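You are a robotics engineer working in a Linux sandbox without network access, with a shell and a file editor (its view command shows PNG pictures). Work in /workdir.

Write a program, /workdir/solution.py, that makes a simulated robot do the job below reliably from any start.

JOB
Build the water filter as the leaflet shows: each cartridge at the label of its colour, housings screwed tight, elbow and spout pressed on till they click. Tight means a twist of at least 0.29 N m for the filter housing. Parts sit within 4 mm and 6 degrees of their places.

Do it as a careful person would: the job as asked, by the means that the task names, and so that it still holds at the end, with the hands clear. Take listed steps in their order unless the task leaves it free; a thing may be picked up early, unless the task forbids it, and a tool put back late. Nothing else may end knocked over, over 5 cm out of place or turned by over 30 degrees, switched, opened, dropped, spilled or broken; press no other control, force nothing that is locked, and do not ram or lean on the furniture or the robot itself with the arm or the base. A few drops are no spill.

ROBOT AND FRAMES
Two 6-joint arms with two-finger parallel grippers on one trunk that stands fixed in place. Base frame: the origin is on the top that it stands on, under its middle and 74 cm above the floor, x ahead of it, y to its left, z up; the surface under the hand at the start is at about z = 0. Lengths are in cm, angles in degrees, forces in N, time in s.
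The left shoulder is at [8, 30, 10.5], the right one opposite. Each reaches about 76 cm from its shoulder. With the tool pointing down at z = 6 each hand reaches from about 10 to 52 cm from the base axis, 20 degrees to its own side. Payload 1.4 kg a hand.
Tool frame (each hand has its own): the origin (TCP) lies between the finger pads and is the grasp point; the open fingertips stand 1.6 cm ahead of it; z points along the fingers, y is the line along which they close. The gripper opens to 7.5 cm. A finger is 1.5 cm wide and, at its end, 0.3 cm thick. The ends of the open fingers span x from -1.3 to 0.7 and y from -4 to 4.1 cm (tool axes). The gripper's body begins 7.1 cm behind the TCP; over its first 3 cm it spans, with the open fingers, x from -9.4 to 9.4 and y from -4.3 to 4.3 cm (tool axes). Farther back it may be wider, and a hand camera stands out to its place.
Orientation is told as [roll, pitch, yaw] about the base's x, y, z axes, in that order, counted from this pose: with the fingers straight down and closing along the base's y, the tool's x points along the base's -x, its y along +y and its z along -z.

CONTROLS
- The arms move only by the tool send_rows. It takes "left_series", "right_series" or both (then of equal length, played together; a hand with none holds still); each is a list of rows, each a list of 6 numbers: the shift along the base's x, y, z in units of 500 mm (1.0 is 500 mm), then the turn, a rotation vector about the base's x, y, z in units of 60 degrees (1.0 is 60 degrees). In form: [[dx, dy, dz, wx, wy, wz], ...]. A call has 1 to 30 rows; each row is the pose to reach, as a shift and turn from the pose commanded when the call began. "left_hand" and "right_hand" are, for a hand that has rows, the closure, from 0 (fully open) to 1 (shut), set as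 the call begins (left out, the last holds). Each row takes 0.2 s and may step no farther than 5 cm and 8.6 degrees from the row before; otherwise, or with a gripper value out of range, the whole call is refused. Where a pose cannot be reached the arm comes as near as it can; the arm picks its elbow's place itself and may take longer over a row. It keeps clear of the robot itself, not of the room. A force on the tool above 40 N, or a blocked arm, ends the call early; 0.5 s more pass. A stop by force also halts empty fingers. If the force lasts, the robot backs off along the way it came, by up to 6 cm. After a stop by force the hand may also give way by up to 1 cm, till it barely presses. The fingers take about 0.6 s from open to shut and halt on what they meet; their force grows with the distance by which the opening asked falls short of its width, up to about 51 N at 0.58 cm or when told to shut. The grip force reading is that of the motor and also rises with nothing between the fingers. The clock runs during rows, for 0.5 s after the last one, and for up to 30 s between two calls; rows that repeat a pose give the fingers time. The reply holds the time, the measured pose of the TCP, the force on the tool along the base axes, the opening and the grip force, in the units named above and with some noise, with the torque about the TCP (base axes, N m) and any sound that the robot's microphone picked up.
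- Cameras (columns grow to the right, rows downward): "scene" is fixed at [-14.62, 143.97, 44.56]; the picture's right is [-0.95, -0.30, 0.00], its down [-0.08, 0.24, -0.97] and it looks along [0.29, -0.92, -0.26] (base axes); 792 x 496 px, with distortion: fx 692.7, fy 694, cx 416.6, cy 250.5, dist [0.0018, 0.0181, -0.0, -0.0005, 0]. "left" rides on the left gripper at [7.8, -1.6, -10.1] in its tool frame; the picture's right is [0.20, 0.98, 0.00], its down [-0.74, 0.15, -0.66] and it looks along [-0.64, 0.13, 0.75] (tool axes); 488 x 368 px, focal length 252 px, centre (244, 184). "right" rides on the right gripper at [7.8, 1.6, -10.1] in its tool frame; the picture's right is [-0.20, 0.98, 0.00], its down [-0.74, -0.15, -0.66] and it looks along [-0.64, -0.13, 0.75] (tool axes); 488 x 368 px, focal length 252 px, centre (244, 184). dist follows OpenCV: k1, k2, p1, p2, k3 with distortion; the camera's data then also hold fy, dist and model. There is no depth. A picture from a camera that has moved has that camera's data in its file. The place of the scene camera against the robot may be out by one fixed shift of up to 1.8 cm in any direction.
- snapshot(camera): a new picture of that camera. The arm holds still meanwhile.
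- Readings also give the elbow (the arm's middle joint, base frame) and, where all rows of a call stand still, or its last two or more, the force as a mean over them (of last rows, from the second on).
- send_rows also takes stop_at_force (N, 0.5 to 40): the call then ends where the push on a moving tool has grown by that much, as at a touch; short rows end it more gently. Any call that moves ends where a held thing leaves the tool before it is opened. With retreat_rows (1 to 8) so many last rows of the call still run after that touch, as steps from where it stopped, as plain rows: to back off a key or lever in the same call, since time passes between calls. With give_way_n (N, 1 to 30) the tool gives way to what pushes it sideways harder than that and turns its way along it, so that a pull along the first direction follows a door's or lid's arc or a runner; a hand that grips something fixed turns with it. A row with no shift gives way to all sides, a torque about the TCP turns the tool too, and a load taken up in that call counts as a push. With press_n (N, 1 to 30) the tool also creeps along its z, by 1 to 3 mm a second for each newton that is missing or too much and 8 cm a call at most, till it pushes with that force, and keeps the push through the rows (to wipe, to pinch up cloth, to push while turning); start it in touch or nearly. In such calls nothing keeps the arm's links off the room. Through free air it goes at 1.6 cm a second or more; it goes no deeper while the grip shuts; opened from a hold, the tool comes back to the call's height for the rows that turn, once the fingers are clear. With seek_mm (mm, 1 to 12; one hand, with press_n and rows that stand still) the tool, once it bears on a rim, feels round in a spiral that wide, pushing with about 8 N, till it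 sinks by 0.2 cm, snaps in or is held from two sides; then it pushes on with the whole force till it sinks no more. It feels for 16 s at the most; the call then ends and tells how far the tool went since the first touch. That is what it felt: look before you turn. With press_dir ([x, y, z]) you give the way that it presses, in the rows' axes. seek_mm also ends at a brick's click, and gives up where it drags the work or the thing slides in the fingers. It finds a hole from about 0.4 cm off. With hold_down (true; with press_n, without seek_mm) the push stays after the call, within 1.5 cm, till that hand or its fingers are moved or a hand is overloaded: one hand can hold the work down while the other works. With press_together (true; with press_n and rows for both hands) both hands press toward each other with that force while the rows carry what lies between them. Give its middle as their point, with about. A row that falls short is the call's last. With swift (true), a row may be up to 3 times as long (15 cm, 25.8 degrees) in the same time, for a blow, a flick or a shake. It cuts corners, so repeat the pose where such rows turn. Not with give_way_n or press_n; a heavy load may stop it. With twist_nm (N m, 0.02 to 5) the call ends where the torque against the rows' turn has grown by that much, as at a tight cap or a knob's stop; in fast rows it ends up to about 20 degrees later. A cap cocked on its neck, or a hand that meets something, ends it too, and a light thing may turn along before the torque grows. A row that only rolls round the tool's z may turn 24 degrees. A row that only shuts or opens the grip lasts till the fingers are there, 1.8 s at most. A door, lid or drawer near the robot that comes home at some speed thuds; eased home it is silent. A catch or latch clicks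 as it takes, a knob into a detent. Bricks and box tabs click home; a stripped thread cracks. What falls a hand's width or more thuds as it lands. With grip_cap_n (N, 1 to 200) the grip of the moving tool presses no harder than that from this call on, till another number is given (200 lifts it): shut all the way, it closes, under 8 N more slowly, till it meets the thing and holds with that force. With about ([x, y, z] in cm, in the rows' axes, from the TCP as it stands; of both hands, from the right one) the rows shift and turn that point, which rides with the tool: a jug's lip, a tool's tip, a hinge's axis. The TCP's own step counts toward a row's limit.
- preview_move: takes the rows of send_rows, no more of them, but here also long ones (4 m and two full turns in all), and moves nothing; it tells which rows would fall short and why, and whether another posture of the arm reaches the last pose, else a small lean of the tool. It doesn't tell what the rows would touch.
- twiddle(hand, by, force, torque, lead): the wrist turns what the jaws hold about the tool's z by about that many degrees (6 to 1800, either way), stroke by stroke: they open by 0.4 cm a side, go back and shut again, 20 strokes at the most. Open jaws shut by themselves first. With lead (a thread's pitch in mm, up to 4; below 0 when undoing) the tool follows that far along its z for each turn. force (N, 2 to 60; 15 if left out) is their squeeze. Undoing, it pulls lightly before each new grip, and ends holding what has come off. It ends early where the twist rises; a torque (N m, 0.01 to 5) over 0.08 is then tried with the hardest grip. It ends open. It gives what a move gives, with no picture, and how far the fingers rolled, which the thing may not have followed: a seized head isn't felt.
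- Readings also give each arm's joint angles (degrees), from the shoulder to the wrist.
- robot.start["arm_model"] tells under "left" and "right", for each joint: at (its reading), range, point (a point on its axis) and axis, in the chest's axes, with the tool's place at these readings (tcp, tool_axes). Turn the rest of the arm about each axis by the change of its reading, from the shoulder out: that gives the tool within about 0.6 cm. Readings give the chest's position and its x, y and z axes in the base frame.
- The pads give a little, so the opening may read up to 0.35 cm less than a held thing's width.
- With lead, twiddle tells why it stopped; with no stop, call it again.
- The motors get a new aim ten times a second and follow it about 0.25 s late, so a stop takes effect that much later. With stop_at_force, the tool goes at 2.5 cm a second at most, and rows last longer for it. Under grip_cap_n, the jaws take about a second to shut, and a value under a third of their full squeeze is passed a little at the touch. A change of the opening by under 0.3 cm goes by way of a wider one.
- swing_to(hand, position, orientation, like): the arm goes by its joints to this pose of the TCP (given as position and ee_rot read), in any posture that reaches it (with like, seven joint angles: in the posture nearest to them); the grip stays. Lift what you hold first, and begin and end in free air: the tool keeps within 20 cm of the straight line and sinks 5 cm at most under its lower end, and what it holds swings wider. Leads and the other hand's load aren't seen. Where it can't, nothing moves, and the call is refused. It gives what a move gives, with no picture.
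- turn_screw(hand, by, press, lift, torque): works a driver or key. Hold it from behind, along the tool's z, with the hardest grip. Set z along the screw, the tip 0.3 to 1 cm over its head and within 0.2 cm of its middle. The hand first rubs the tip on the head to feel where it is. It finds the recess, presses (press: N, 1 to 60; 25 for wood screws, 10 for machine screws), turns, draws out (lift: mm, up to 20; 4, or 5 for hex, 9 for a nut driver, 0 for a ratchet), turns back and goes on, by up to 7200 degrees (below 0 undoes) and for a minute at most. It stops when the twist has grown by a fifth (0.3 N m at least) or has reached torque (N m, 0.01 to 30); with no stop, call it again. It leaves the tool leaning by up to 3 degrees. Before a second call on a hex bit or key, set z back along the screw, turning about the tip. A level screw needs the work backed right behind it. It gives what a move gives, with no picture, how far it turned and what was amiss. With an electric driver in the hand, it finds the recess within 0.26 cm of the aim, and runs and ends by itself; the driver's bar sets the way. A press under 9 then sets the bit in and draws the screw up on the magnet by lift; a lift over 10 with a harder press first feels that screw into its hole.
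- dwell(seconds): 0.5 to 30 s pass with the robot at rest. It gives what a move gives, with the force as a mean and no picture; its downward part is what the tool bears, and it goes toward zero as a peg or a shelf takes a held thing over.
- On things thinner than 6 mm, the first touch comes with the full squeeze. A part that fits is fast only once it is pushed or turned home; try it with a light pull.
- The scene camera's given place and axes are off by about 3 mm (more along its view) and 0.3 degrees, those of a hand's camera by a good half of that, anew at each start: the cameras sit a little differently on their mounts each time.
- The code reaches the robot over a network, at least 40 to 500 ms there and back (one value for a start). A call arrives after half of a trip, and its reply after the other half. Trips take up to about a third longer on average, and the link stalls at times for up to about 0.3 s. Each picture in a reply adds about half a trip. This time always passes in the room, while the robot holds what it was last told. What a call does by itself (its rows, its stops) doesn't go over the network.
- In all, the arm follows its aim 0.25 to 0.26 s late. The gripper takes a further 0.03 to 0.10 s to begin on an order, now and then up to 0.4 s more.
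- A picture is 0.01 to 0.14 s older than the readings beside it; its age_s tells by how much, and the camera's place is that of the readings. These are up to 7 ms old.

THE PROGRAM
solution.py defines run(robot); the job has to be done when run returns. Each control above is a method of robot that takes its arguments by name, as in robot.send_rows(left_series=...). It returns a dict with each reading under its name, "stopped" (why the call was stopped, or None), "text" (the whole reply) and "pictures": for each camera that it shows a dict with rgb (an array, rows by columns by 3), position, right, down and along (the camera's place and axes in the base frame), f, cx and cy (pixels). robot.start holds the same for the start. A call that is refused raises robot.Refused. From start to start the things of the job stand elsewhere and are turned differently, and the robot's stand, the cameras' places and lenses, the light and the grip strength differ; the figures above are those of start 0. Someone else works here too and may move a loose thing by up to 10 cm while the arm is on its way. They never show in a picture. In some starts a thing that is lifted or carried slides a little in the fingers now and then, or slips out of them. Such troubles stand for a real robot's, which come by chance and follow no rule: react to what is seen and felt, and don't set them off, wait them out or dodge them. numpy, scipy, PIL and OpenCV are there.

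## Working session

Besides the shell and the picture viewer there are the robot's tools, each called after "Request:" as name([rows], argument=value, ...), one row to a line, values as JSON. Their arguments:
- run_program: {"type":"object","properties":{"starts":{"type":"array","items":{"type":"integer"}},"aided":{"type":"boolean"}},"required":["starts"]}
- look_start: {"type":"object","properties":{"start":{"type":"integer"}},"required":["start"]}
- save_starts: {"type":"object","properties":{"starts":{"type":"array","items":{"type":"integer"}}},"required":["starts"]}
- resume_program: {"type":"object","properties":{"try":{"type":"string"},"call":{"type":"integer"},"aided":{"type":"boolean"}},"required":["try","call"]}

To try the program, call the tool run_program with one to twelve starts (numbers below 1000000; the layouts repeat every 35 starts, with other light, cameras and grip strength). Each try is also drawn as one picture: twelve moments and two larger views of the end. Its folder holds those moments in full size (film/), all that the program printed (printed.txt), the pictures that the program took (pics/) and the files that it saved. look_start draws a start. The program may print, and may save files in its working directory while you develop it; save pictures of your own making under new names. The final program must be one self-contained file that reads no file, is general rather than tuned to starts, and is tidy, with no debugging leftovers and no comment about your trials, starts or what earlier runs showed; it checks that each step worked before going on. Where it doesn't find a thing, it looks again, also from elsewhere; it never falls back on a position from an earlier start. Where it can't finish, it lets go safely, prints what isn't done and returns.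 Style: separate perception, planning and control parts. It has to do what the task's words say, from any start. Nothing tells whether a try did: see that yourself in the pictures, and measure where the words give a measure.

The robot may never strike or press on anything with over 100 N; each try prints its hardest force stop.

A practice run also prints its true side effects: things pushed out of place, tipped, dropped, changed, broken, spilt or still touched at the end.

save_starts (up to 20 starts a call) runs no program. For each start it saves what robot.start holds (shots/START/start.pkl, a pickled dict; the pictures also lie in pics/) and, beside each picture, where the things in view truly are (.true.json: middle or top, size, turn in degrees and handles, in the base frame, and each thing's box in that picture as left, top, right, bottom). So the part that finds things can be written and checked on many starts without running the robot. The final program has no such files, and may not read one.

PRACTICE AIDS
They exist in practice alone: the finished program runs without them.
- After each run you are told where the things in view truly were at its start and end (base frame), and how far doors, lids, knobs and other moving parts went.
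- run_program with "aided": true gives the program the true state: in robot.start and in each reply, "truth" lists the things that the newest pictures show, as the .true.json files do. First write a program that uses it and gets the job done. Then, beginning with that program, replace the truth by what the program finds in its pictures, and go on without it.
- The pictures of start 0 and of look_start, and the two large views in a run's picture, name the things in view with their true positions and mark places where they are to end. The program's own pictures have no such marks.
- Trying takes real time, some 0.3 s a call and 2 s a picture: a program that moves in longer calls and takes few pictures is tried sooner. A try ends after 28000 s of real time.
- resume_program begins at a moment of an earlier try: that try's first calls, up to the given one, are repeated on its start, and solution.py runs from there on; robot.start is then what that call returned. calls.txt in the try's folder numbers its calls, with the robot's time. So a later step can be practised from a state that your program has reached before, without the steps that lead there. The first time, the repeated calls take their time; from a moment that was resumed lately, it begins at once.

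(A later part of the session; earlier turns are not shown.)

```bash
cd /workdir; cat src/h_plan.py
```

```text
from g2_find import *
# ======================================================================================
# Planning
# ======================================================================================

PARKED = np.array([0.0, -45.0, 100.0, 5.0, 0.0, 0.0])
LIFT = 2.5  # a part is raised and lowered straight by so much
HOVERS = (2.0, 1.6, 1.2)  # and brought to so far above where it begins to slide on, as high as the arm can


@dataclass(eq=False)
class Grasp:
    pose: np.ndarray  # of the tool, in the part's frame
    width: float
    cost: float
    exact: bool = True  # fit to mount the part, not only to put it elsewhere
    drop: float = 0.0  # fingertips that reach below the part have to let it go so far above its seat
    standoff: float = 5.0  # the fingers come in along their own direction from so far away
    flat: bool = False  # the pads turn the part till its x lies along their closing line

    @property
    def opening(self):
        return min(self.width + 1.6, FULL_OPENING - 0.1)


def pinch(height, tilt, pad, azimuth=0.0, aside=(0.0, 0.0)):
    """The tool pose that puts a point between the pads (tool x, z) on the part's axis, the tool leaning by 'tilt'."""
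    return shift([*aside, height]) @ turn(Z, azimuth) @ turn(Y, -tilt) @ DOWN @ shift([-pad[0], 0, -pad[1]])


def tip_grasps(width, middle, lowest, tilts, cost=0.0):
    """Grasps of a flat part at height 'middle', in which the fingertips reach down to 'lowest'."""
    grasps = []
    for tilt in tilts:
        beyond = (middle - lowest - 0.3 * np.sin(np.radians(abs(tilt)))) / np.cos(np.radians(tilt))
        pad = (0.35 * np.sign(tilt), 1.6 - beyond)
        grasps.append(Grasp(pinch(middle, tilt, pad), width, cost + abs(tilt) / 15, drop=max(0.0, 0.1 - lowest)))
    return grasps


def barrel_grasps(kind, easy_tilt):
    """Grasps of a tall round part: near its top end and, to stand it up, from the side."""
    top, width = kind.height - 1.55, 2 * kind.radius
    grasps = [Grasp(pinch(top, tilt, (-0.3, 0.2)), width, tilt / easy_tilt + 3 * (tilt > 45))
              for tilt in (0, 12, 24, 35, 45, 57)]
    grasps += [Grasp(pinch(top + 0.6, tilt, (0.65, 0.7)), width, 6, exact=False, standoff=3.2)
               for tilt in (-10, -20, -30, -40)]
    return grasps + [Grasp(pinch(height, way * tilt, (0, 0.6)), width, 4, exact=False)
                     for height, way, tilt in grid((top, kind.height * 0.62), (-1, 1), range(45, 121, 15))]


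def cap_grasps():
    """From above and, to turn it over by way of its side, from below."""
    laid = [Grasp(pinch(0.65, tilt, (0, 1.1)), 4.6, 4, exact=False) for tilt in (-140, -132, -42, 50, 132, 140)]
    return tip_grasps(4.6, 0.9, 0.25, range(-18, 46, 9)) + laid


def elbow_grasps():
    """Across its side port and, to turn it or stand it up, along it."""
    across = [Grasp(pinch(2.35, tilt, (0, 0.6), azimuth), 1.9, abs(tilt) / 30 + 3 * (tilt > 20))
              for tilt, azimuth in grid((-30, -20, -10, 0, 15, 30, 40), (0, 180))]
    along = [Grasp(pinch(2.35, tilt, (0, 0.6), azimuth, (-0.68, 0)), 3.3, 3, exact=False)
             for tilt, azimuth in grid((0, 15, 30, 45, 60), (-90, 90))]
    laid = [Grasp(pinch(2.35, tilt, (-0.3 * np.sign(tilt), 1.15), azimuth, (-0.68, 0)), 3.3, 5, exact=False)
            for tilt, azimuth in grid((-46, 53, *LAID_TILTS), (-90, 90))]
    return across + along + laid


def spout_grasps():
    """By its neck or high on its riser and, to turn it or stand it up, lower down."""
    neck = [Grasp(pinch(10.2, tilt, (-0.2, 0.2), azimuth, (0, -0.2)), 0.8, abs(tilt) / 30, standoff=3.5, flat=True)
            for tilt, azimuth in grid(range(-40, 46, 10), (-90, 90))]
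    riser = [Grasp(pinch(7.8, 58, (0, 0.7), azimuth), 0.8, 8, standoff=3.5) for azimuth in range(-150, -29, 20)]
    low = [Grasp(pinch(height, tilt, (0, 0.7), np.sign(tilt) * azimuth), 0.8, 4, exact=False)
           for height, tilt, azimuth in grid((5.0, 7.5), (58, 72, -50), range(-180, 1, 30))]
    laid = [Grasp(pinch(5.0, tilt, (0, 1.1), np.sign(tilt) * azimuth), 0.8, 5, exact=False)
            for tilt, azimuth in grid((-56, 60, *LAID_TILTS), range(-180, 1, 45))]
    return neck + riser + low + laid


LAID_TILTS = (-115, -95, -75, 75, 95, 115)
RING_TILTS = (0, 10, 20, 30, 40)
GRASPS = {SEAL: tip_grasps(5.8, 0.25, -0.4, RING_TILTS) + tip_grasps(5.8, 0.25, 0.02, RING_TILTS, 8),
          WASHER: tip_grasps(2.8, 0.22, -0.4, RING_TILTS) + tip_grasps(2.8, 0.22, 0.02, RING_TILTS, 8),
          CAP: cap_grasps(), HOUSING: barrel_grasps(HOUSING, 25), ELBOW: elbow_grasps(), SPOUT: spout_grasps(),
          **{kind: barrel_grasps(kind, 15) for kind in CARTRIDGES}}


@dataclass
class Holds:
    """For each arm and grasp: the cost of holding a thing at some place, and the best of its like poses there."""
    costs: np.ndarray
    poses: np.ndarray


@dataclass
class Move:
    """An arm, its grasp, and a thing's pose where it is taken and where it is left: in a step's seat, or loose."""
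    thing: Thing
    arm: Arm
    grasp: Grasp
    source: np.ndarray
    target: np.ndarray
    cost: float
    step: Step = None
    returns: int = 0  # how often the hand has set out to put the thing back


def joint_distance(a, b):
    return norm((a - b) * [1, 1, 0.8, 0.5, 0.5, 0.4])


def cheapest(moves):
    return min((move for move in moves if move and np.isfinite(move.cost)), key=lambda move: move.cost, default=None)


def alike(kind, pose):
    """The poses in which a part would look and serve the same. The fingers can also right a tall one that leans."""
    if not kind.round:
        return pose[None]
    poses = pose @ turn(Z, np.arange(0, 360, 15) + heading(pose[2]))
    if kind in CARTRIDGES and lying(pose):
        return np.vstack([poses, poses @ about(Z * kind.height / 2, turn(X, 180))])
    if kind.may_lie and 8 < angle_between(axis_of(pose), Z) < 30:
        righting = turn(X, -np.degrees(np.arctan2(poses[:, 2, 1], poses[:, 2, 2])))
        return np.vstack([poses, poses @ about(Z * (kind.height - 1.5), righting)])
    return poses


def ways(tools, standoff, rise):
    """For each tool pose: itself, and the poses on its way in and on its way up."""
    return np.stack([tools, tools @ shift(-Z * standoff / 2), tools @ shift(-Z * standoff),
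                     shift(Z * rise / 2) @ tools, shift(Z * rise) @ tools], -3)


def next_aim(kind, sight_line, catches):
    """Where beside its seat to aim a part next, given each earlier aim and the place at which the part then caught.

    A picture tells least along its line of sight; the height of the catches tells how far it has erred there,
    except for a ring, which tips in the fingers.
    """
    if not catches:
        return np.zeros(2)
    aims, places = map(np.array, zip(*catches))
    slope, height = norm(sight_line[:2]) / max(sight_line[2], 1.0), np.median(places[:, 2])
    centre = [height * slope / (1 + (0.35 * slope) ** 2) * (abs(height) < 0.8 and kind not in RINGS), 0]
    offsets = grid(np.linspace(-1.2, 1.2, 61), np.linspace(-0.8, 0.8, 41)) * (0.5 if kind in RINGS else 1)
    chances = (1 + norm(offsets / [np.clip(0.15 * slope, 0.13, 0.3), 0.09]) ** 2 / 2) ** -2
    spots = (offsets + centre) @ turn(Z, heading(sight_line))[:2, :2].T
    chances *= np.prod(1 - 0.85 * np.exp(-(norm(spots[:, None] - places[:, :2]) / 0.14) ** 4), 1)
    likeliest = spots[cv2.GaussianBlur(chances.reshape(61, 41), (0, 0), 2).argmax()]
    return likeliest - np.clip(np.sum(places[:, :2] - aims, 0) / (len(aims) + 1), -0.25, 0.25)


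def screens(thing, eyes, points):
    """For each eye and each point: whether an upright thing stands between them."""
    rays, top = eyes[:, None] - points, thing.middle + Z * thing.kind.height / 2 - points
    nearest = np.sum((rays * top)[..., :2], -1) / np.sum(rays[..., :2] ** 2, -1)
    return norm((np.clip(nearest, 0, top[:, 2] / rays[..., 2])[..., None] * rays - top)[..., :2]) < thing.kind.radius


class Planner:
    def __init__(self, world):
        self.world = world
        self.rng = np.random.default_rng(0)
        self.mishaps = {arm: [] for arm in world.arms}  # postures in which something went wrong

    # ---- What is clear and in reach ----

    def obstacles(self, arm, ignore=(), alone=False):
        """All that an arm must keep off; 'alone' counts on the other arm to be parked."""
        solids = self.world.furniture()
        for thing in self.world.things:
            if thing not in ignore and thing.host is not arm:
                solids += thing.solids()
        for other in self.world.arms:
            if other is not arm:
                joints = PARKED if alone else other.joints
                solids += other.solids(joints) + [block([-9.4, -6, -9], [1, 6, 1.6]).moved(other.tool(joints))]
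        return solids

    def hand_balls(self, arm, opening):
        """The gripper and what it holds."""
        load = self.world.load(arm)
        clouds = [solid.moved(load.seat).cloud()[::3] for solid in load.kind.solids] if load else []
        return np.vstack([gripper_balls(opening)] + [np.insert(cloud, 3, 0.2, 1) for cloud in clouds])

    def guard_gaps(self, arm, joints, hand, far=3.0):
        """For each posture and each ball of the arm: its distance from where the robot would refuse to go."""
        gaps = ball_gaps(*arm.balls(joints, hand, 0 * arm.errors), guarded_solids(arm, self.world.arms), far)
        gaps[:, 0] = arm.camera_gap(joints)
        return gaps

    def gaps(self, arm, joints, hand, solids, far=3.0):
        """For each posture and each ball of the arm: its distance from the nearest solid or guarded zone."""
        centres, radii = arm.balls(joints, hand)
        return np.minimum(ball_gaps(centres, radii, solids, far), self.guard_gaps(arm, joints, hand, far)), radii

    def room(self, arm, joints, hand, solids):
        """How far each posture keeps from all solids; minus infinity if it is out of reach."""
        return np.where(arm.slack(joints) > -3, self.gaps(arm, joints, hand, solids)[0].min(1), -np.inf)

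    def posture_costs(self, arm, tools, hand, solids):
        """The cost of each series of tool poses (series x poses); infinite if one is out of reach or not clear."""
        costs = np.full(len(tools), np.inf)
        able = np.flatnonzero(arm.slack(arm.reach(tools[:, 0])) > 0)
        if len(able):
            joints = arm.reach(tools[able])
            fine = (arm.slack(joints).min(1) > -2.5) & (self.gaps(arm, joints[:, 0], hand, solids, 0.1)[0].min(1) > 0)
            able, joints = able[fine], joints[fine]
        if len(able):
            gaps, radii = self.gaps(arm, joints.reshape(-1, 6), hand, solids)
            gaps = gaps.reshape(len(able), -1, len(radii)).min(1)
            tight = np.clip(1 - gaps / (0.3 + 0.5 * radii), 0, 1)[:, radii > 0.5].max(1)
            yaw, _, elbow, _, lean, roll = joints[:, 0].T
            stretch = np.maximum(0, 60 - elbow) / 12 + (roll / 110) ** 2 + (lean / 60) ** 2 + (yaw / 100) ** 6
            strain = np.interp(arm.slack(joints).min(1), [-2.5, 0, 3], [4, 1, 0])
            strain += np.interp(self.guard_gaps(arm, joints[:, 0], hand).min(1), [0, 1.2], [8, 0])
            unlucky = sum(np.exp(-(joint_distance(joints[:, 0], other) / 35) ** 2) for other in self.mishaps[arm])
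            costs[able] = np.where(gaps.min(1) > 0, 3 * tight + stretch + strain + 3 * unlucky, np.inf)
        return costs

    def holds(self, thing, pose, ignore=(), rise=LIFT, leaving=True):
        grasps, poses = GRASPS[thing.kind], alike(thing.kind, pose)
        tools = np.array([ways(shift(Z * grasp.drop * leaving) @ poses @ grasp.pose, grasp.standoff, rise)
                          for grasp in grasps])
        squeezed = 1 if leaving or self.world.over_manifold(thing.middle) else thing.kind.squeezed
        slant = np.abs(tools[:, :, 0, 2, 1])
        costs = np.full((len(self.world.arms), *slant.shape), np.inf)
        for arm, own in zip(self.world.arms, costs):
            solids = self.obstacles(arm, (thing, *ignore), alone=True)
            for width, opening in {(grasp.width, grasp.opening) for grasp in grasps}:
                chosen = np.array([[grasp.width == width] for grasp in grasps]) & (slant < 0.55)
                if chosen.any():
                    hand = np.vstack([gripper_balls(opening), gripper_balls(width * squeezed)])
                    own[chosen] = self.posture_costs(arm, tools[chosen], hand, solids) + 4 * slant[chosen]
        costs += 17 * norm(np.cross(axis_of(poses), axis_of(pose)))
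        return Holds(costs.min(2), poses[costs.argmin(2)])

    def has_room(self, arm, tool, rise):
        """Whether a hand that holds something can be at this pose, and so much higher."""
        joints = arm.reach(shift([0 * Z, rise * Z]) @ tool)
        return self.room(arm, joints, gripper_balls(arm.opening), self.obstacles(arm)).min() > -0.4

    def can_mount(self, move):
        """Whether a part can be mounted as it now sits in the fingers. One that is pressed on needs a deep grip."""
        tool, grasp = inverse(move.thing.seat), move.grasp
        if not move.thing.kind.round and place_of(tool - grasp.pose)[2] > 1.0:
            return False
        as_planned = np.all(norm(step_of(move.thing.seat @ grasp.pose).reshape(2, 3)) < [1.2, 15])
        return as_planned or self.has_room(move.arm, shift(Z * grasp.drop) @ move.target @ tool, move.step.entry + 0.5)

    def setting_down(self, move, pose):
        """The tool pose that puts a load at this pose. If it has slid, the hand makes up as far as it has room."""
        tools = blend(pose @ inverse(move.thing.seat), pose @ move.grasp.pose, np.linspace(0, 1, 5))
        return next((tool for tool in tools if self.has_room(move.arm, tool, LIFT)), tools[-1])

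    # ---- Which thing goes where next, and by which grasp ----

    def link(self, thing, source, target, step=None):
        """The best move between two holds."""
        grasps = GRASPS[thing.kind]
        costs = source.costs + target.costs + [grasp.cost if grasp.exact or not step else np.inf for grasp in grasps]
        a, g = np.unravel_index(costs.argmin(), costs.shape)
        return Move(thing, self.world.arms[a], grasps[g], source.poses[a, g], target.poses[a, g], costs[a, g], step)

    def shun(self, move):
        """From now on prefer other grasps to that of a move that went wrong."""
        pose = move.target if move.thing.host is move.arm else move.source
        self.mishaps[move.arm].append(move.arm.reach(pose @ move.grasp.pose))

    def at_source(self, thing, ignore=()):
        return self.holds(thing, thing.pose, ignore, leaving=False)

    def at_seat(self, thing, step, ignore=()):
        return self.holds(thing, self.world.manifold.pose @ step.seat, ignore, step.entry + HOVERS[-1])

    def next_move(self, steps):
        """A move that brings one of these steps nearer: straight to the seat, by a detour, or by making room."""
        pairs = [(thing, step) for step in steps for thing in self.world.loose(step.kind)]
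        stray = next((thing for thing, _ in pairs if self.world.over_manifold(thing.middle)), None)
        if stray:
            pairs = [pair for pair in pairs if pair[0] is stray]
            steps = sorted(steps, key=lambda step: norm(place_of(self.world.manifold.pose @ step.seat) - stray.middle))
        sources = {thing: self.at_source(thing) for thing in dict(pairs)}
        for step in steps:
            things = [thing for thing in sources if thing.kind is step.kind]
            seat = things and self.at_seat(things[0], step)
            move = cheapest(self.link(thing, sources[thing], seat, step) for thing in things)
            if move:
                return move.cost > 8 and self.detour(move.thing, step) or move
        for plan, (thing, step) in itertools.product((self.detour, self.clearing), pairs):
            move = plan(thing, step)
            if move:
                return move
        return None

    def free_spots(self, thing, radius, count, keep_off=()):
        """Places on even ground, clear of other things and in easy reach, where a thing can be put down."""
        world = self.world
        points = np.vstack([thing.middle * [1, 1, 0], grid(np.arange(14, 52, 2), np.arange(-64, 65, 2), [0])])
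        ground = world.floor(points[:, None] + lathe([(radius + 1, 0), (radius / 2, 0)]))
        points[:, 2] = ground[:, 0]
        solids = [solid for other in world.things if other is not thing for solid in other.solids()]
        room = np.min([solid.distance(points + 2 * Z) for solid in (*solids, *world.fixtures(), *keep_off)], 0) - radius
        ranges = np.sort([norm((points - arm.base)[:, :2]) for arm in world.arms], 0)
        costs = np.maximum(9 - room, 0) + np.abs(ranges[0] - 30) / 4 + ranges[1] / 15 + norm(points - thing.middle) / 20
        costs[(room < 2.5) | (np.ptp(ground, axis=1) > 0)] = np.inf
        spots = []
        while len(spots) < count and np.isfinite(costs.min()):
            spots.append(points[costs.argmin()])
            costs[norm(points - spots[-1]) < 9] = np.inf
        return spots

    def stops(self, thing, keep_off=()):
        """Batches of poses in which a thing could be put down on its way: standing and, if it has fallen, lying."""
        kind = thing.kind
        for spot in self.free_spots(thing, kind.radius, 8, keep_off):
            yield shift(spot) @ turn(Z, [0] if kind.round else np.arange(0, 360, 30))
        if lying(thing.pose) or kind is CAP and thing.pose[2, 2] < 0:
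            ground = thing.middle * [1, 1, 0] + Z * self.world.floor(thing.middle)
            laid = kind.on_its_side if kind.round else shift(-ground) @ thing.pose
            for spot in self.free_spots(thing, max(kind.height / 2, kind.radius), 4, keep_off):
                yield shift(spot) @ turn(Z, np.arange(0, 180 if kind in CARTRIDGES else 360, 30)) @ laid

    def detour(self, thing, step, ignore=()):
        """The first move of the best way to a seat on which the thing may be put down and taken anew."""
        nodes = [self.at_source(thing, ignore), self.at_seat(thing, step, ignore)]
        if any(np.isinf(node.costs).all() for node in nodes):
            return None
        for count, poses in enumerate(self.stops(thing)):
            nodes += [self.holds(thing, pose) for pose in poses]
            links = [[self.link(thing, a, b, step if b is nodes[1] else None) for b in nodes] for a in nodes]
            costs = np.array([[link.cost + 3 for link in row] for row in links])
            following = dijkstra(costs.T, indices=1, return_predecessors=True)[1][0]
            if following > 0 and count > 1:
                return links[0][following]
        return None

    def clearing(self, thing, step):
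        """A move that takes another loose thing out of the way of this one."""
        others = sorted((other for other in self.world.loose() if other is not thing),
                        key=lambda other: norm(other.middle - thing.middle) - other.kind.height)
        for ignore in [[other] for other in others[:3]] + [others]:
            wish = self.detour(thing, step, ignore)
            if not wish:
                continue
            tools = ways(np.array([wish.source, wish.target]) @ wish.grasp.pose, wish.grasp.standoff, LIFT)
            joints, hand = wish.arm.reach(tools.reshape(-1, 4, 4)), gripper_balls(wish.grasp.opening)
            needed = [post(4, 0, 20).moved(shift(point * [1, 1, 0]))
                      for point in carry(tools[:, 0], [[0, 0, 0], [8, 0, -14], [-5, 0, -18]]).reshape(-1, 3)]
            for other in ignore:
                if self.room(wish.arm, joints, hand, other.solids()).min() < 0:
                    source = self.at_source(other)
                    move = cheapest(self.link(other, source, self.holds(other, pose))
                                    for poses in self.stops(other, needed) for pose in poses)
                    if move:
                        return move
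        return None

    def strokes(self, housing):
        """An arm and a grasp for long clockwise strokes round a housing; their first, last and entry angle."""
        angles = np.arange(720, 0, -10.0)
        best = (np.inf,)
        for arm, grasp in itertools.product(self.world.arms, GRASPS[HOUSING]):
            if not grasp.exact:
                continue
            solids = self.obstacles(arm, [housing], alone=True)
            tools = housing.pose @ turn(Z, angles[:36]) @ grasp.pose
            heights = shift([0 * Z, 0.5 * Z, -Z]) @ tools[:, None]
            costs = self.posture_costs(arm, heights, gripper_balls(grasp.width + 1.2), solids)
            doors = self.posture_costs(arm, tools[:, None] @ shift([-2 * Z, -4 * Z]), gripper_balls(7), solids)
            for length in range(3, 18):
                spans = np.lib.stride_tricks.sliding_window_view(np.tile([costs, doors], 2), length + 1, 1)
                means = spans[0].mean(1) + spans[1].min(1)
                first = means.argmin()
                cost = means[first] + grasp.cost + 50 / length
                if cost < best[0]:
                    best = (cost, arm, grasp, *angles[[first, first + length, first + spans[1, first].argmin()]])
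        if np.isinf(best[0]):
            raise Setback("no hand can turn the housing")
        return best[1:]

    # ---- Ways through free air ----

    def lead_in(self, arm, tool, grasp):
        """The posture farthest back along the fingers from which the hand can come straight in."""
        joints = arm.reach(tool @ shift(-Z * np.linspace(grasp.standoff, 12, 8)[:, None]))
        joints = arm.within(joints[:max(1, leading(arm.slack(joints) > -3))])
        rooms = self.room(arm, joints, gripper_balls(grasp.opening), self.obstacles(arm))
        return joints[max(0, leading(rooms >= min(rooms[0] - 0.1, 1.5)) - 1)]

    def route(self, arm, goal, opening):
        """Postures that lead the arm to a goal: up, across and down. A load is carried no higher than it has to be."""
        solids, hand = self.obstacles(arm), self.hand_balls(arm, opening)

        def room(joints):
            return self.room(arm, joints, hand, solids)

        def raised(joints, height):
            tool = arm.tool(joints)
            rise = min(height - carry(tool, hand[:, :3])[:, 2].min(), norm(place_of(arm.pose - arm.tool(goal))[:2]))
            if rise < 1:
                return joints[None]
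            way = arm.reach(shift(np.linspace(0, rise, 9)[:, None] * Z) @ tool)
            way[1:, 3] = arm.within(way[1:], -1)[:, 3]
            rooms = room(way)
            return way[:max(1, leading(rooms >= min(rooms[0] - 0.1, 1.5)))]

        tries = [(9.5, 2.5, 0), (13, 2.5, 0)] if self.world.load(arm) else []
        for height, margin, count in tries + [(17, 2.5, 60), (17, 1.5, 120), (17, 0.6, 250)]:
            up, down = raised(arm.joints, height), raised(goal, height)[::-1]
            across = self.connect(arm, up[-1], down[0], room, margin, count)
            if across is not None:
                return np.vstack([up, across, down])
        raise Setback("no clear way for the arm")

    def connect(self, arm, start, goal, room, margin, count):
        """The shortest chain of random postures from start to goal that keeps a margin, or None."""
        ends = np.array([start, goal])
        end_rooms, end_places = room(ends), place_of(arm.tool(ends))

        def free(joints):
            away = norm(place_of(arm.tool(joints))[:, None] - end_places)
            return room(joints) >= np.minimum(margin, (end_rooms - 0.3 + 0.06 * margin * away).min(1))

        if free(polyline(ends, 3.0)).all():
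            return ends
        if not count:
            return None
        nodes = start + self.rng.uniform(-0.2, 1.2, (count, 1)).clip(0, 1) * (goal - start)
        nodes += self.rng.uniform(0.15, 1, (count, 1)) * self.rng.normal([0, -25, 5, 0, 0, 0], 20, (count, 6))
        nodes = arm.within(nodes.clip(Arm.LOW, Arm.HIGH))
        nodes = np.vstack([ends, nodes[free(nodes)]])
        lengths = joint_distance(nodes[:, None], nodes) + 3
        checked = set()
        while len(checked) < 2 * count:
            previous = dijkstra(lengths, indices=1, return_predecessors=True)[1]
            if previous[0] < 0:
                break
            chain = [0]
            while chain[-1] != 1:
                chain.append(previous[chain[-1]])
            for edge in set(itertools.pairwise(chain)) - checked:
                checked.add(edge)
                if not free(polyline(nodes[list(edge)], 3.0)).all():
                    lengths[edge] = lengths[edge[::-1]] = np.inf
                    break
            else:
                return nodes[chain]
        return None

    # ---- Where to look from ----

    @staticmethod
    def visibility(view, joints, points, hidden=None):
        """How well the camera of a hand's view would show each point from each posture, from 0 to 1."""
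        cameras = view.arm.tool(joints) @ view.arm.mount
        as_now = carry(view.pose @ inverse(cameras), points)
        return view.shows(view.project(as_now), hidden) * np.clip((62 - norm(as_now - view.eye)) / 30, 0, 1)

    def vantage(self, view, tool, wanted):
        """The posture nearest to a tool pose from which a share of the manifold shows past the load and the parts."""
        arm, manifold = view.arm, self.world.manifold
        changes = grid(range(-15, 16, 3), range(-15, 16, 3), (-8, -4, 0, 3, 6), (0, 15, 30))
        joints = arm.reach(shift(changes[:, :3]) @ tool @ turn(Y, changes[:, 3]))
        able = (arm.slack(joints) > 0) | ~changes.any(1)
        changes, joints = changes[able], arm.within(joints[able], 1.2)
        points = carry(manifold.pose, grid(np.linspace(-16, 16, 17), (-5, -2, 2, 5), [0]))
        shown = self.visibility(view, joints, points, self.world.hidden_by_load(view))
        for thing in self.world.things:
            if thing.host is manifold:
                shown[screens(thing, place_of(arm.tool(joints) @ arm.mount), points)] = 0
        costs = norm(changes * [1, 1, 1, 0.4]) + 250 * wanted * np.maximum(0, wanted - shown.mean(1))
        hand, solids = self.hand_balls(arm, arm.opening), self.obstacles(arm)
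        return next(joints[i] for i in np.argsort(costs)
                    if not changes[i].any() or self.room(arm, joints[[i]], hand, solids)[0] > 2)

    def lookouts(self, views, count, focus=None, earlier=()):
        """For the arm of each view, postures that add most to earlier views of the table, or of a focus on it."""
        points = carry(self.world.board.pose, grid(np.arange(-36, 34, 4), np.arange(-52, 59, 4), [2.5]))
        points = points[np.min([solid.distance(points) for solid in self.world.fixtures()], 0) > 1]
        if focus is None:
            wanted = 1 / (1 + self.world.board.solids()[0].distance(points) / 10)
        else:
            wanted = np.exp(-(norm((points - focus)[:, :2]) / 14) ** 2)
        for view in earlier:
            wanted *= 1 - 0.6 * self.visibility(view, view.joints, points)
        postures = np.array([[yaw, shoulder, elbow, 84, lean, roll]
                             for yaw, lean, roll in grid(range(-84, 85, 14), (-20, 0, 20), range(-110, 111, 55))
                             for shoulder, elbow in ((-42, 120), (-25, 100), (-5, 85), (15, 62), (27, 50))])
        postures[:, 0] += self.rng.uniform(-5, 5)
        choices, chosen = {}, {view.arm: [] for view in views}
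        for view in views:
            solids = self.obstacles(view.arm, alone=True)
            clear = view.arm.within(postures)
            clear = clear[self.room(view.arm, clear, gripper_balls(0), solids) > 2.5]
            choices[view.arm] = clear, self.visibility(view, clear, points) * self.rng.uniform(0.9, 1, (len(clear), 1))
        for _, (arm, (clear, quality)) in itertools.product(range(count), choices.items()):
            novelty = np.min([joint_distance(clear, other) / 50 for other in chosen[arm]] + [np.ones(len(clear))], 0)
            best = np.argmax(quality @ wanted * novelty)
            chosen[arm].append(clear[best])
            wanted *= 1 - 0.6 * quality[best]
        return {arm: min(itertools.permutations(stops),
                         key=lambda order: joint_distance(np.array(order), [arm.joints, *order[:-1]]).sum())
                for arm, stops in chosen.items()}
```

```bash
cd /workdir; cat src/g_track.py
```

```text
from f_detect import *
# ======================================================================================
# Perception 5: following known things from picture to picture
# ======================================================================================


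def convincing(fit, kind):
    enough = 10 if kind is not MANIFOLD else 25 if fit.support > 0.8 else 60
    return fit.support > 0.5 * kind.clarity and fit.count > enough


def refit(world, views, thing, pose, stiffness, candidates=()):
    """Fit a thing near a pose; if that fits badly, also from the best-looking of some other poses."""
    def better(new, old):
        return new if new.count > 1.1 * old.count and new.support > old.support + 0.06 else old

    kind, held = thing.kind, isinstance(thing.host, Arm)
    contours = kind.held_contours(thing.host.opening) if held else kind.contours
    masks = [world.hidden(view, thing) for view in views]
    fit = fit_body(views, contours, pose, stiffness, masks)
    fit = better(fit_body(views, contours, pose, stiffness, masks, reaches=(14, 10, 7, 4, 3, 2)), fit)
    if fit.traces and fit.support < 0.7 * kind.clarity and len(candidates):
        merit = sum(rank_poses(view, contours, pose, candidates, mask) for view, mask in zip(views, masks))
        for candidate in candidates[np.argsort(-merit)[:3]]:
            other = fit_body(views, contours, candidate, stiffness, masks)
            if other.support > max(fit.support + 0.12, 0.65 * kind.clarity * (held and not kind.round)):
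                fit = better(other, fit)
    return fit


def around(pose, distance, count=15):
    steps = np.linspace(-distance, distance, count)
    return shift(grid(steps, steps, [0])) @ pose


def sight(world, view, thing):
    """Look for a resting thing near its known place. If it is seen, its pose becomes the one that this view tells."""
    mark = thing.host
    view.refresh()
    doubt = mark.covariance + inverse(leash(thing.kind, mark.pose, [0.25, 0.25, 0.12, 0.3, 0.3, 0.5]))
    fit = refit(world, [view], thing, mark.pose, inverse(doubt), around(mark.pose, 1.5))
    if not convincing(fit, thing.kind):
        return None
    step = step_of(inverse(mark.pose) @ fit.pose)
    if step @ inverse(doubt) @ step > 5:
        mark = world.landmark(thing.kind, fit.pose)
    in_camera = inverse(view.pose) @ fit.pose
    world.atlas.note(mark, view, fit)
    world.atlas.adjust()
    view.refresh()
    thing.rest_on(mark, view.pose @ in_camera)
    return fit


def sight_neck(world, view, spout):
    """Reflections in a spout's neck look like its outline. A close view tells the turn that covers all of them."""
    detail = norm(np.hypot(*np.gradient(cv2.GaussianBlur(view.rgb, (0, 0), 1.1), axis=(0, 1))))
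    detail = (detail / (detail + 5) - 0.35) * ((view.blocked | world.hidden(view, spout)) == 0)
    ball = lathe([(0.2, -0.32), (0.37, 0), (0.2, 0.32)], count=12)
    pieces = np.array([np.vstack([a + ball, b + ball]) for a, b in itertools.pairwise(NECK[1:])])
    angles = np.linspace(-12, 12, 49)
    poses = spout.pose @ turn(Z, angles)
    covered = np.array([np.sum(detail * view.cover(carry(pose, pieces), 1)) for pose in poses])
    if covered.max() > covered[np.abs(angles) < 1.6].max() + 25:
        spout.rest_on(spout.host, poses[covered.argmax()])


def sight_assembly(world, view):
    """Look for the manifold or, where it doesn't show, for the parts that stand on it. Tells whether it was seen."""
    manifold = world.manifold
    if sight(world, view, manifold):
        return True
    fit = fit_body([view], MANIFOLD.contours, manifold.pose, 10 * np.eye(6), [world.hidden(view, manifold)])
    if fit.extent > 30 and fit.support < 0.4:
        return False
    weight, pull = np.eye(3) / 0.2 ** 2, np.zeros(3)
    for thing in world.things:
        if thing.host is manifold and thing.middle[2] > manifold.middle[2] + 2:
            fit = refit(world, [view], thing, thing.pose, leash(thing.kind, thing.pose, [0.3, 0.3, 0.2, 1, 1, 1]))
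            if convincing(fit, thing.kind):
                axes = fit.pose[:3, :3]
                own = inverse(axes @ inverse(fit.information[:3, :3] + np.eye(3)) @ axes.T + np.eye(3) * 0.06 ** 2)
                weight, pull = weight + own, pull + own @ place_of(fit.pose - thing.pose)
    manifold.rest_on(manifold.host, shift(np.linalg.solve(weight, pull)) @ manifold.pose)
    return pull.any()


def sight_held(world, view, thing, lifted=0.0):
    """Find how a thing sits in the fingers. Tells whether it sits as is now known, as far as the view can tell.

    If the hand has just been lifted, a spout may have slid through the fingers by as much.
    """
    ring, across = thing.kind in RINGS, unit(np.cross(Y, axis_of(thing.seat)))
    grip = frame(across, np.cross(axis_of(thing.seat), across), axis_of(thing.seat), [0, 0, 0])
    stiffness = leash(thing.kind, inverse(grip) @ thing.seat, thing.kind.play)
    view.refresh()
    view = copy.copy(view)
    view.blocked = view.cover(view.arm.gripper(before_load=True), 2)
    whole, shown = (trace(view, thing.kind.contours, thing.pose, mask) for mask in (None, world.hidden(view, thing)))
    if shown.weights.sum() < min(0.92 * whole.weights.sum(), 20 if ring else 60):
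        return True
    leans = [(-15, 0, 15), range(-40, 41, 5)] if ring else [[0], range(-24, 25, 4)]
    slides = nudge(grid(np.linspace(-1, 1, 9), [0], np.linspace(-0.5, 1.5, 9), *leans, [0]))
    fit = refit(world, [view], thing, thing.pose, stiffness, view.arm.pose @ slides @ thing.seat)
    if lifted and thing.kind is SPOUT:
        left_behind = shift(-Z * lifted * np.array([[0.7], [0.85], [1]])) @ thing.pose
        fit = max(fit, refit(world, [view], thing, thing.pose, stiffness, left_behind), key=lambda fit: fit.support)
    if convincing(fit, thing.kind):
        thing.rest_on(view.arm, fit.pose)
    return convincing(fit, thing.kind)


def sits_in(world, pose, step):
    """Whether a part at this pose is in the step's seat."""
    off = inverse(world.manifold.pose @ step.seat) @ pose
    straight = angle_between(axis_of(off), Z) < 6 if step.kind.round else norm(turn_of(off)) < 7.5
    low = -1.2 < off[2, 3] < (0.27 if step.kind is SEAL else 0.4)
    return norm(off[:2, 3]) < 0.5 and low and straight and (step.clicked or step.kind.round)


def ways_to_catch(step):
    """The poses, counted from its seat, in which a part may hang on what it should slide over: level, or cocked."""
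    round_about, poses = turn(Z, np.arange(0, 360, 45)), [[shift(Z * step.entry)]]
    for aside, below, tilt in [(0, 0.27, 18)] + [(0.25, 0.19, 26), (0.55, 0.04, 38)] * (step.kind is SEAL):
        cocked = shift(Z * step.entry + (X * aside - Z * below) * step.kind.radius) @ turn(Y, tilt)
        poses.append(round_about @ cocked @ inverse(round_about))
    return np.vstack(poses)


def blackness(world, views, seal):
    """The share of a seal on the manifold that shows black against the white face."""
    marks = []
    for view in views:
        hidden = world.hidden(view, seal)
        ring = view.project(carry(seal.pose, circle(2.65, 0.25)))
        face = view.project(carry(world.manifold.pose, circle(3.3, 0, place_of(seal.seat))))
        ring, face = (pick(view.rgb, pixels[view.shows(pixels, hidden)]).mean(1) for pixels in (ring, face))
        marks += list(ring < 0.4 * np.percentile(face, 70)) if len(face) else []
    return sum(marks) / max(len(marks), 1)


def fit_at_seat(world, views, thing, step):
    """Fit a part to its place on the manifold and, if that fits badly, to the ways in which it may hang there."""
    def vetted(fit):
        """A bare boss has an outline like a seal's, but isn't black."""
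        thing.rest_on(world.manifold, fit.pose)
        share = ramp(blackness(world, views, thing), 0.3, 0.65) if thing.kind is SEAL else 1
        return replace(fit, support=share * fit.support, count=share * fit.count)

    expected, stiffness = thing.seat, leash(thing.kind, thing.pose, [0.15, 0.15, 0.2, 2, 2, 2.5])
    fits = [vetted(refit(world, views, thing, thing.pose, stiffness))]
    for thing.seat in expected @ ways_to_catch(step) if fits[0].support < 0.75 * thing.kind.clarity else []:
        masks = [world.hidden(view, thing) for view in views]
        fit = vetted(fit_body(views, thing.kind.contours, thing.pose, stiffness / 4, masks))
        if fit.support > max(fits[0].support + 0.1, 0.7 * thing.kind.clarity) and fit.count > fits[0].count:
            fits.append(fit)
    thing.seat = expected
    return max(fits, key=lambda fit: fit.support)


def enter(world, thing, step, pose):
    """Keep a part that is seen at its seat as the step's part or, if it hangs, as a loose one."""
    if sits_in(world, pose, step):
        step.part = thing
    else:
        thing.rest_on(adrift(thing.kind, pose), pose)


def inspect(world, view, thing, step):
    """See whether a part sits in its seat. It then rests on the manifold; if not, it is loose, or lost."""
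    step.part = None
    if thing.host is not world.manifold:
        thing.host, thing.seat = world.manifold, step.seat.copy()
    sight_assembly(world, view)
    fit = fit_at_seat(world, [view], thing, step)
    if convincing(fit, thing.kind):
        enter(world, thing, step, fit.pose)
    else:
        world.lose(thing)


def chart(world, views, things):
    """Add what the views show of these resting things to the atlas."""
    marks = [thing.host for thing in things]
    earlier = [sighting for sighting in world.atlas.sightings
               if sighting.landmark not in marks or all(sighting.joints is not view.joints for view in views)]
    for reaches in ((6, 4, 3), (3, 2)):
        world.atlas.sightings = list(earlier)
        for view, thing in itertools.product(views, things):
            mark = thing.host
            if norm(thing.middle - view.eye) > 55 or view.depth(thing.middle) < 5:
                continue
            if thing.kind is not MANIFOLD and not view.shows(view.project(thing.middle)):
                continue
            doubt = mark.covariance + inverse(leash(thing.kind, mark.pose, [0.3, 0.3, 0.2, 0.5, 0.5, 0.5]))
            fit = fit_body([view], thing.kind.contours, mark.pose, inverse(doubt), [world.hidden(view, thing)],
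                           reaches=reaches)
            if convincing(fit, thing.kind):
                world.atlas.note(mark, view, fit)
        world.atlas.adjust((8, 4, 2, 2))
        for view in views:
            view.refresh()
    for thing in things:
        thing.seat = np.eye(4)
```

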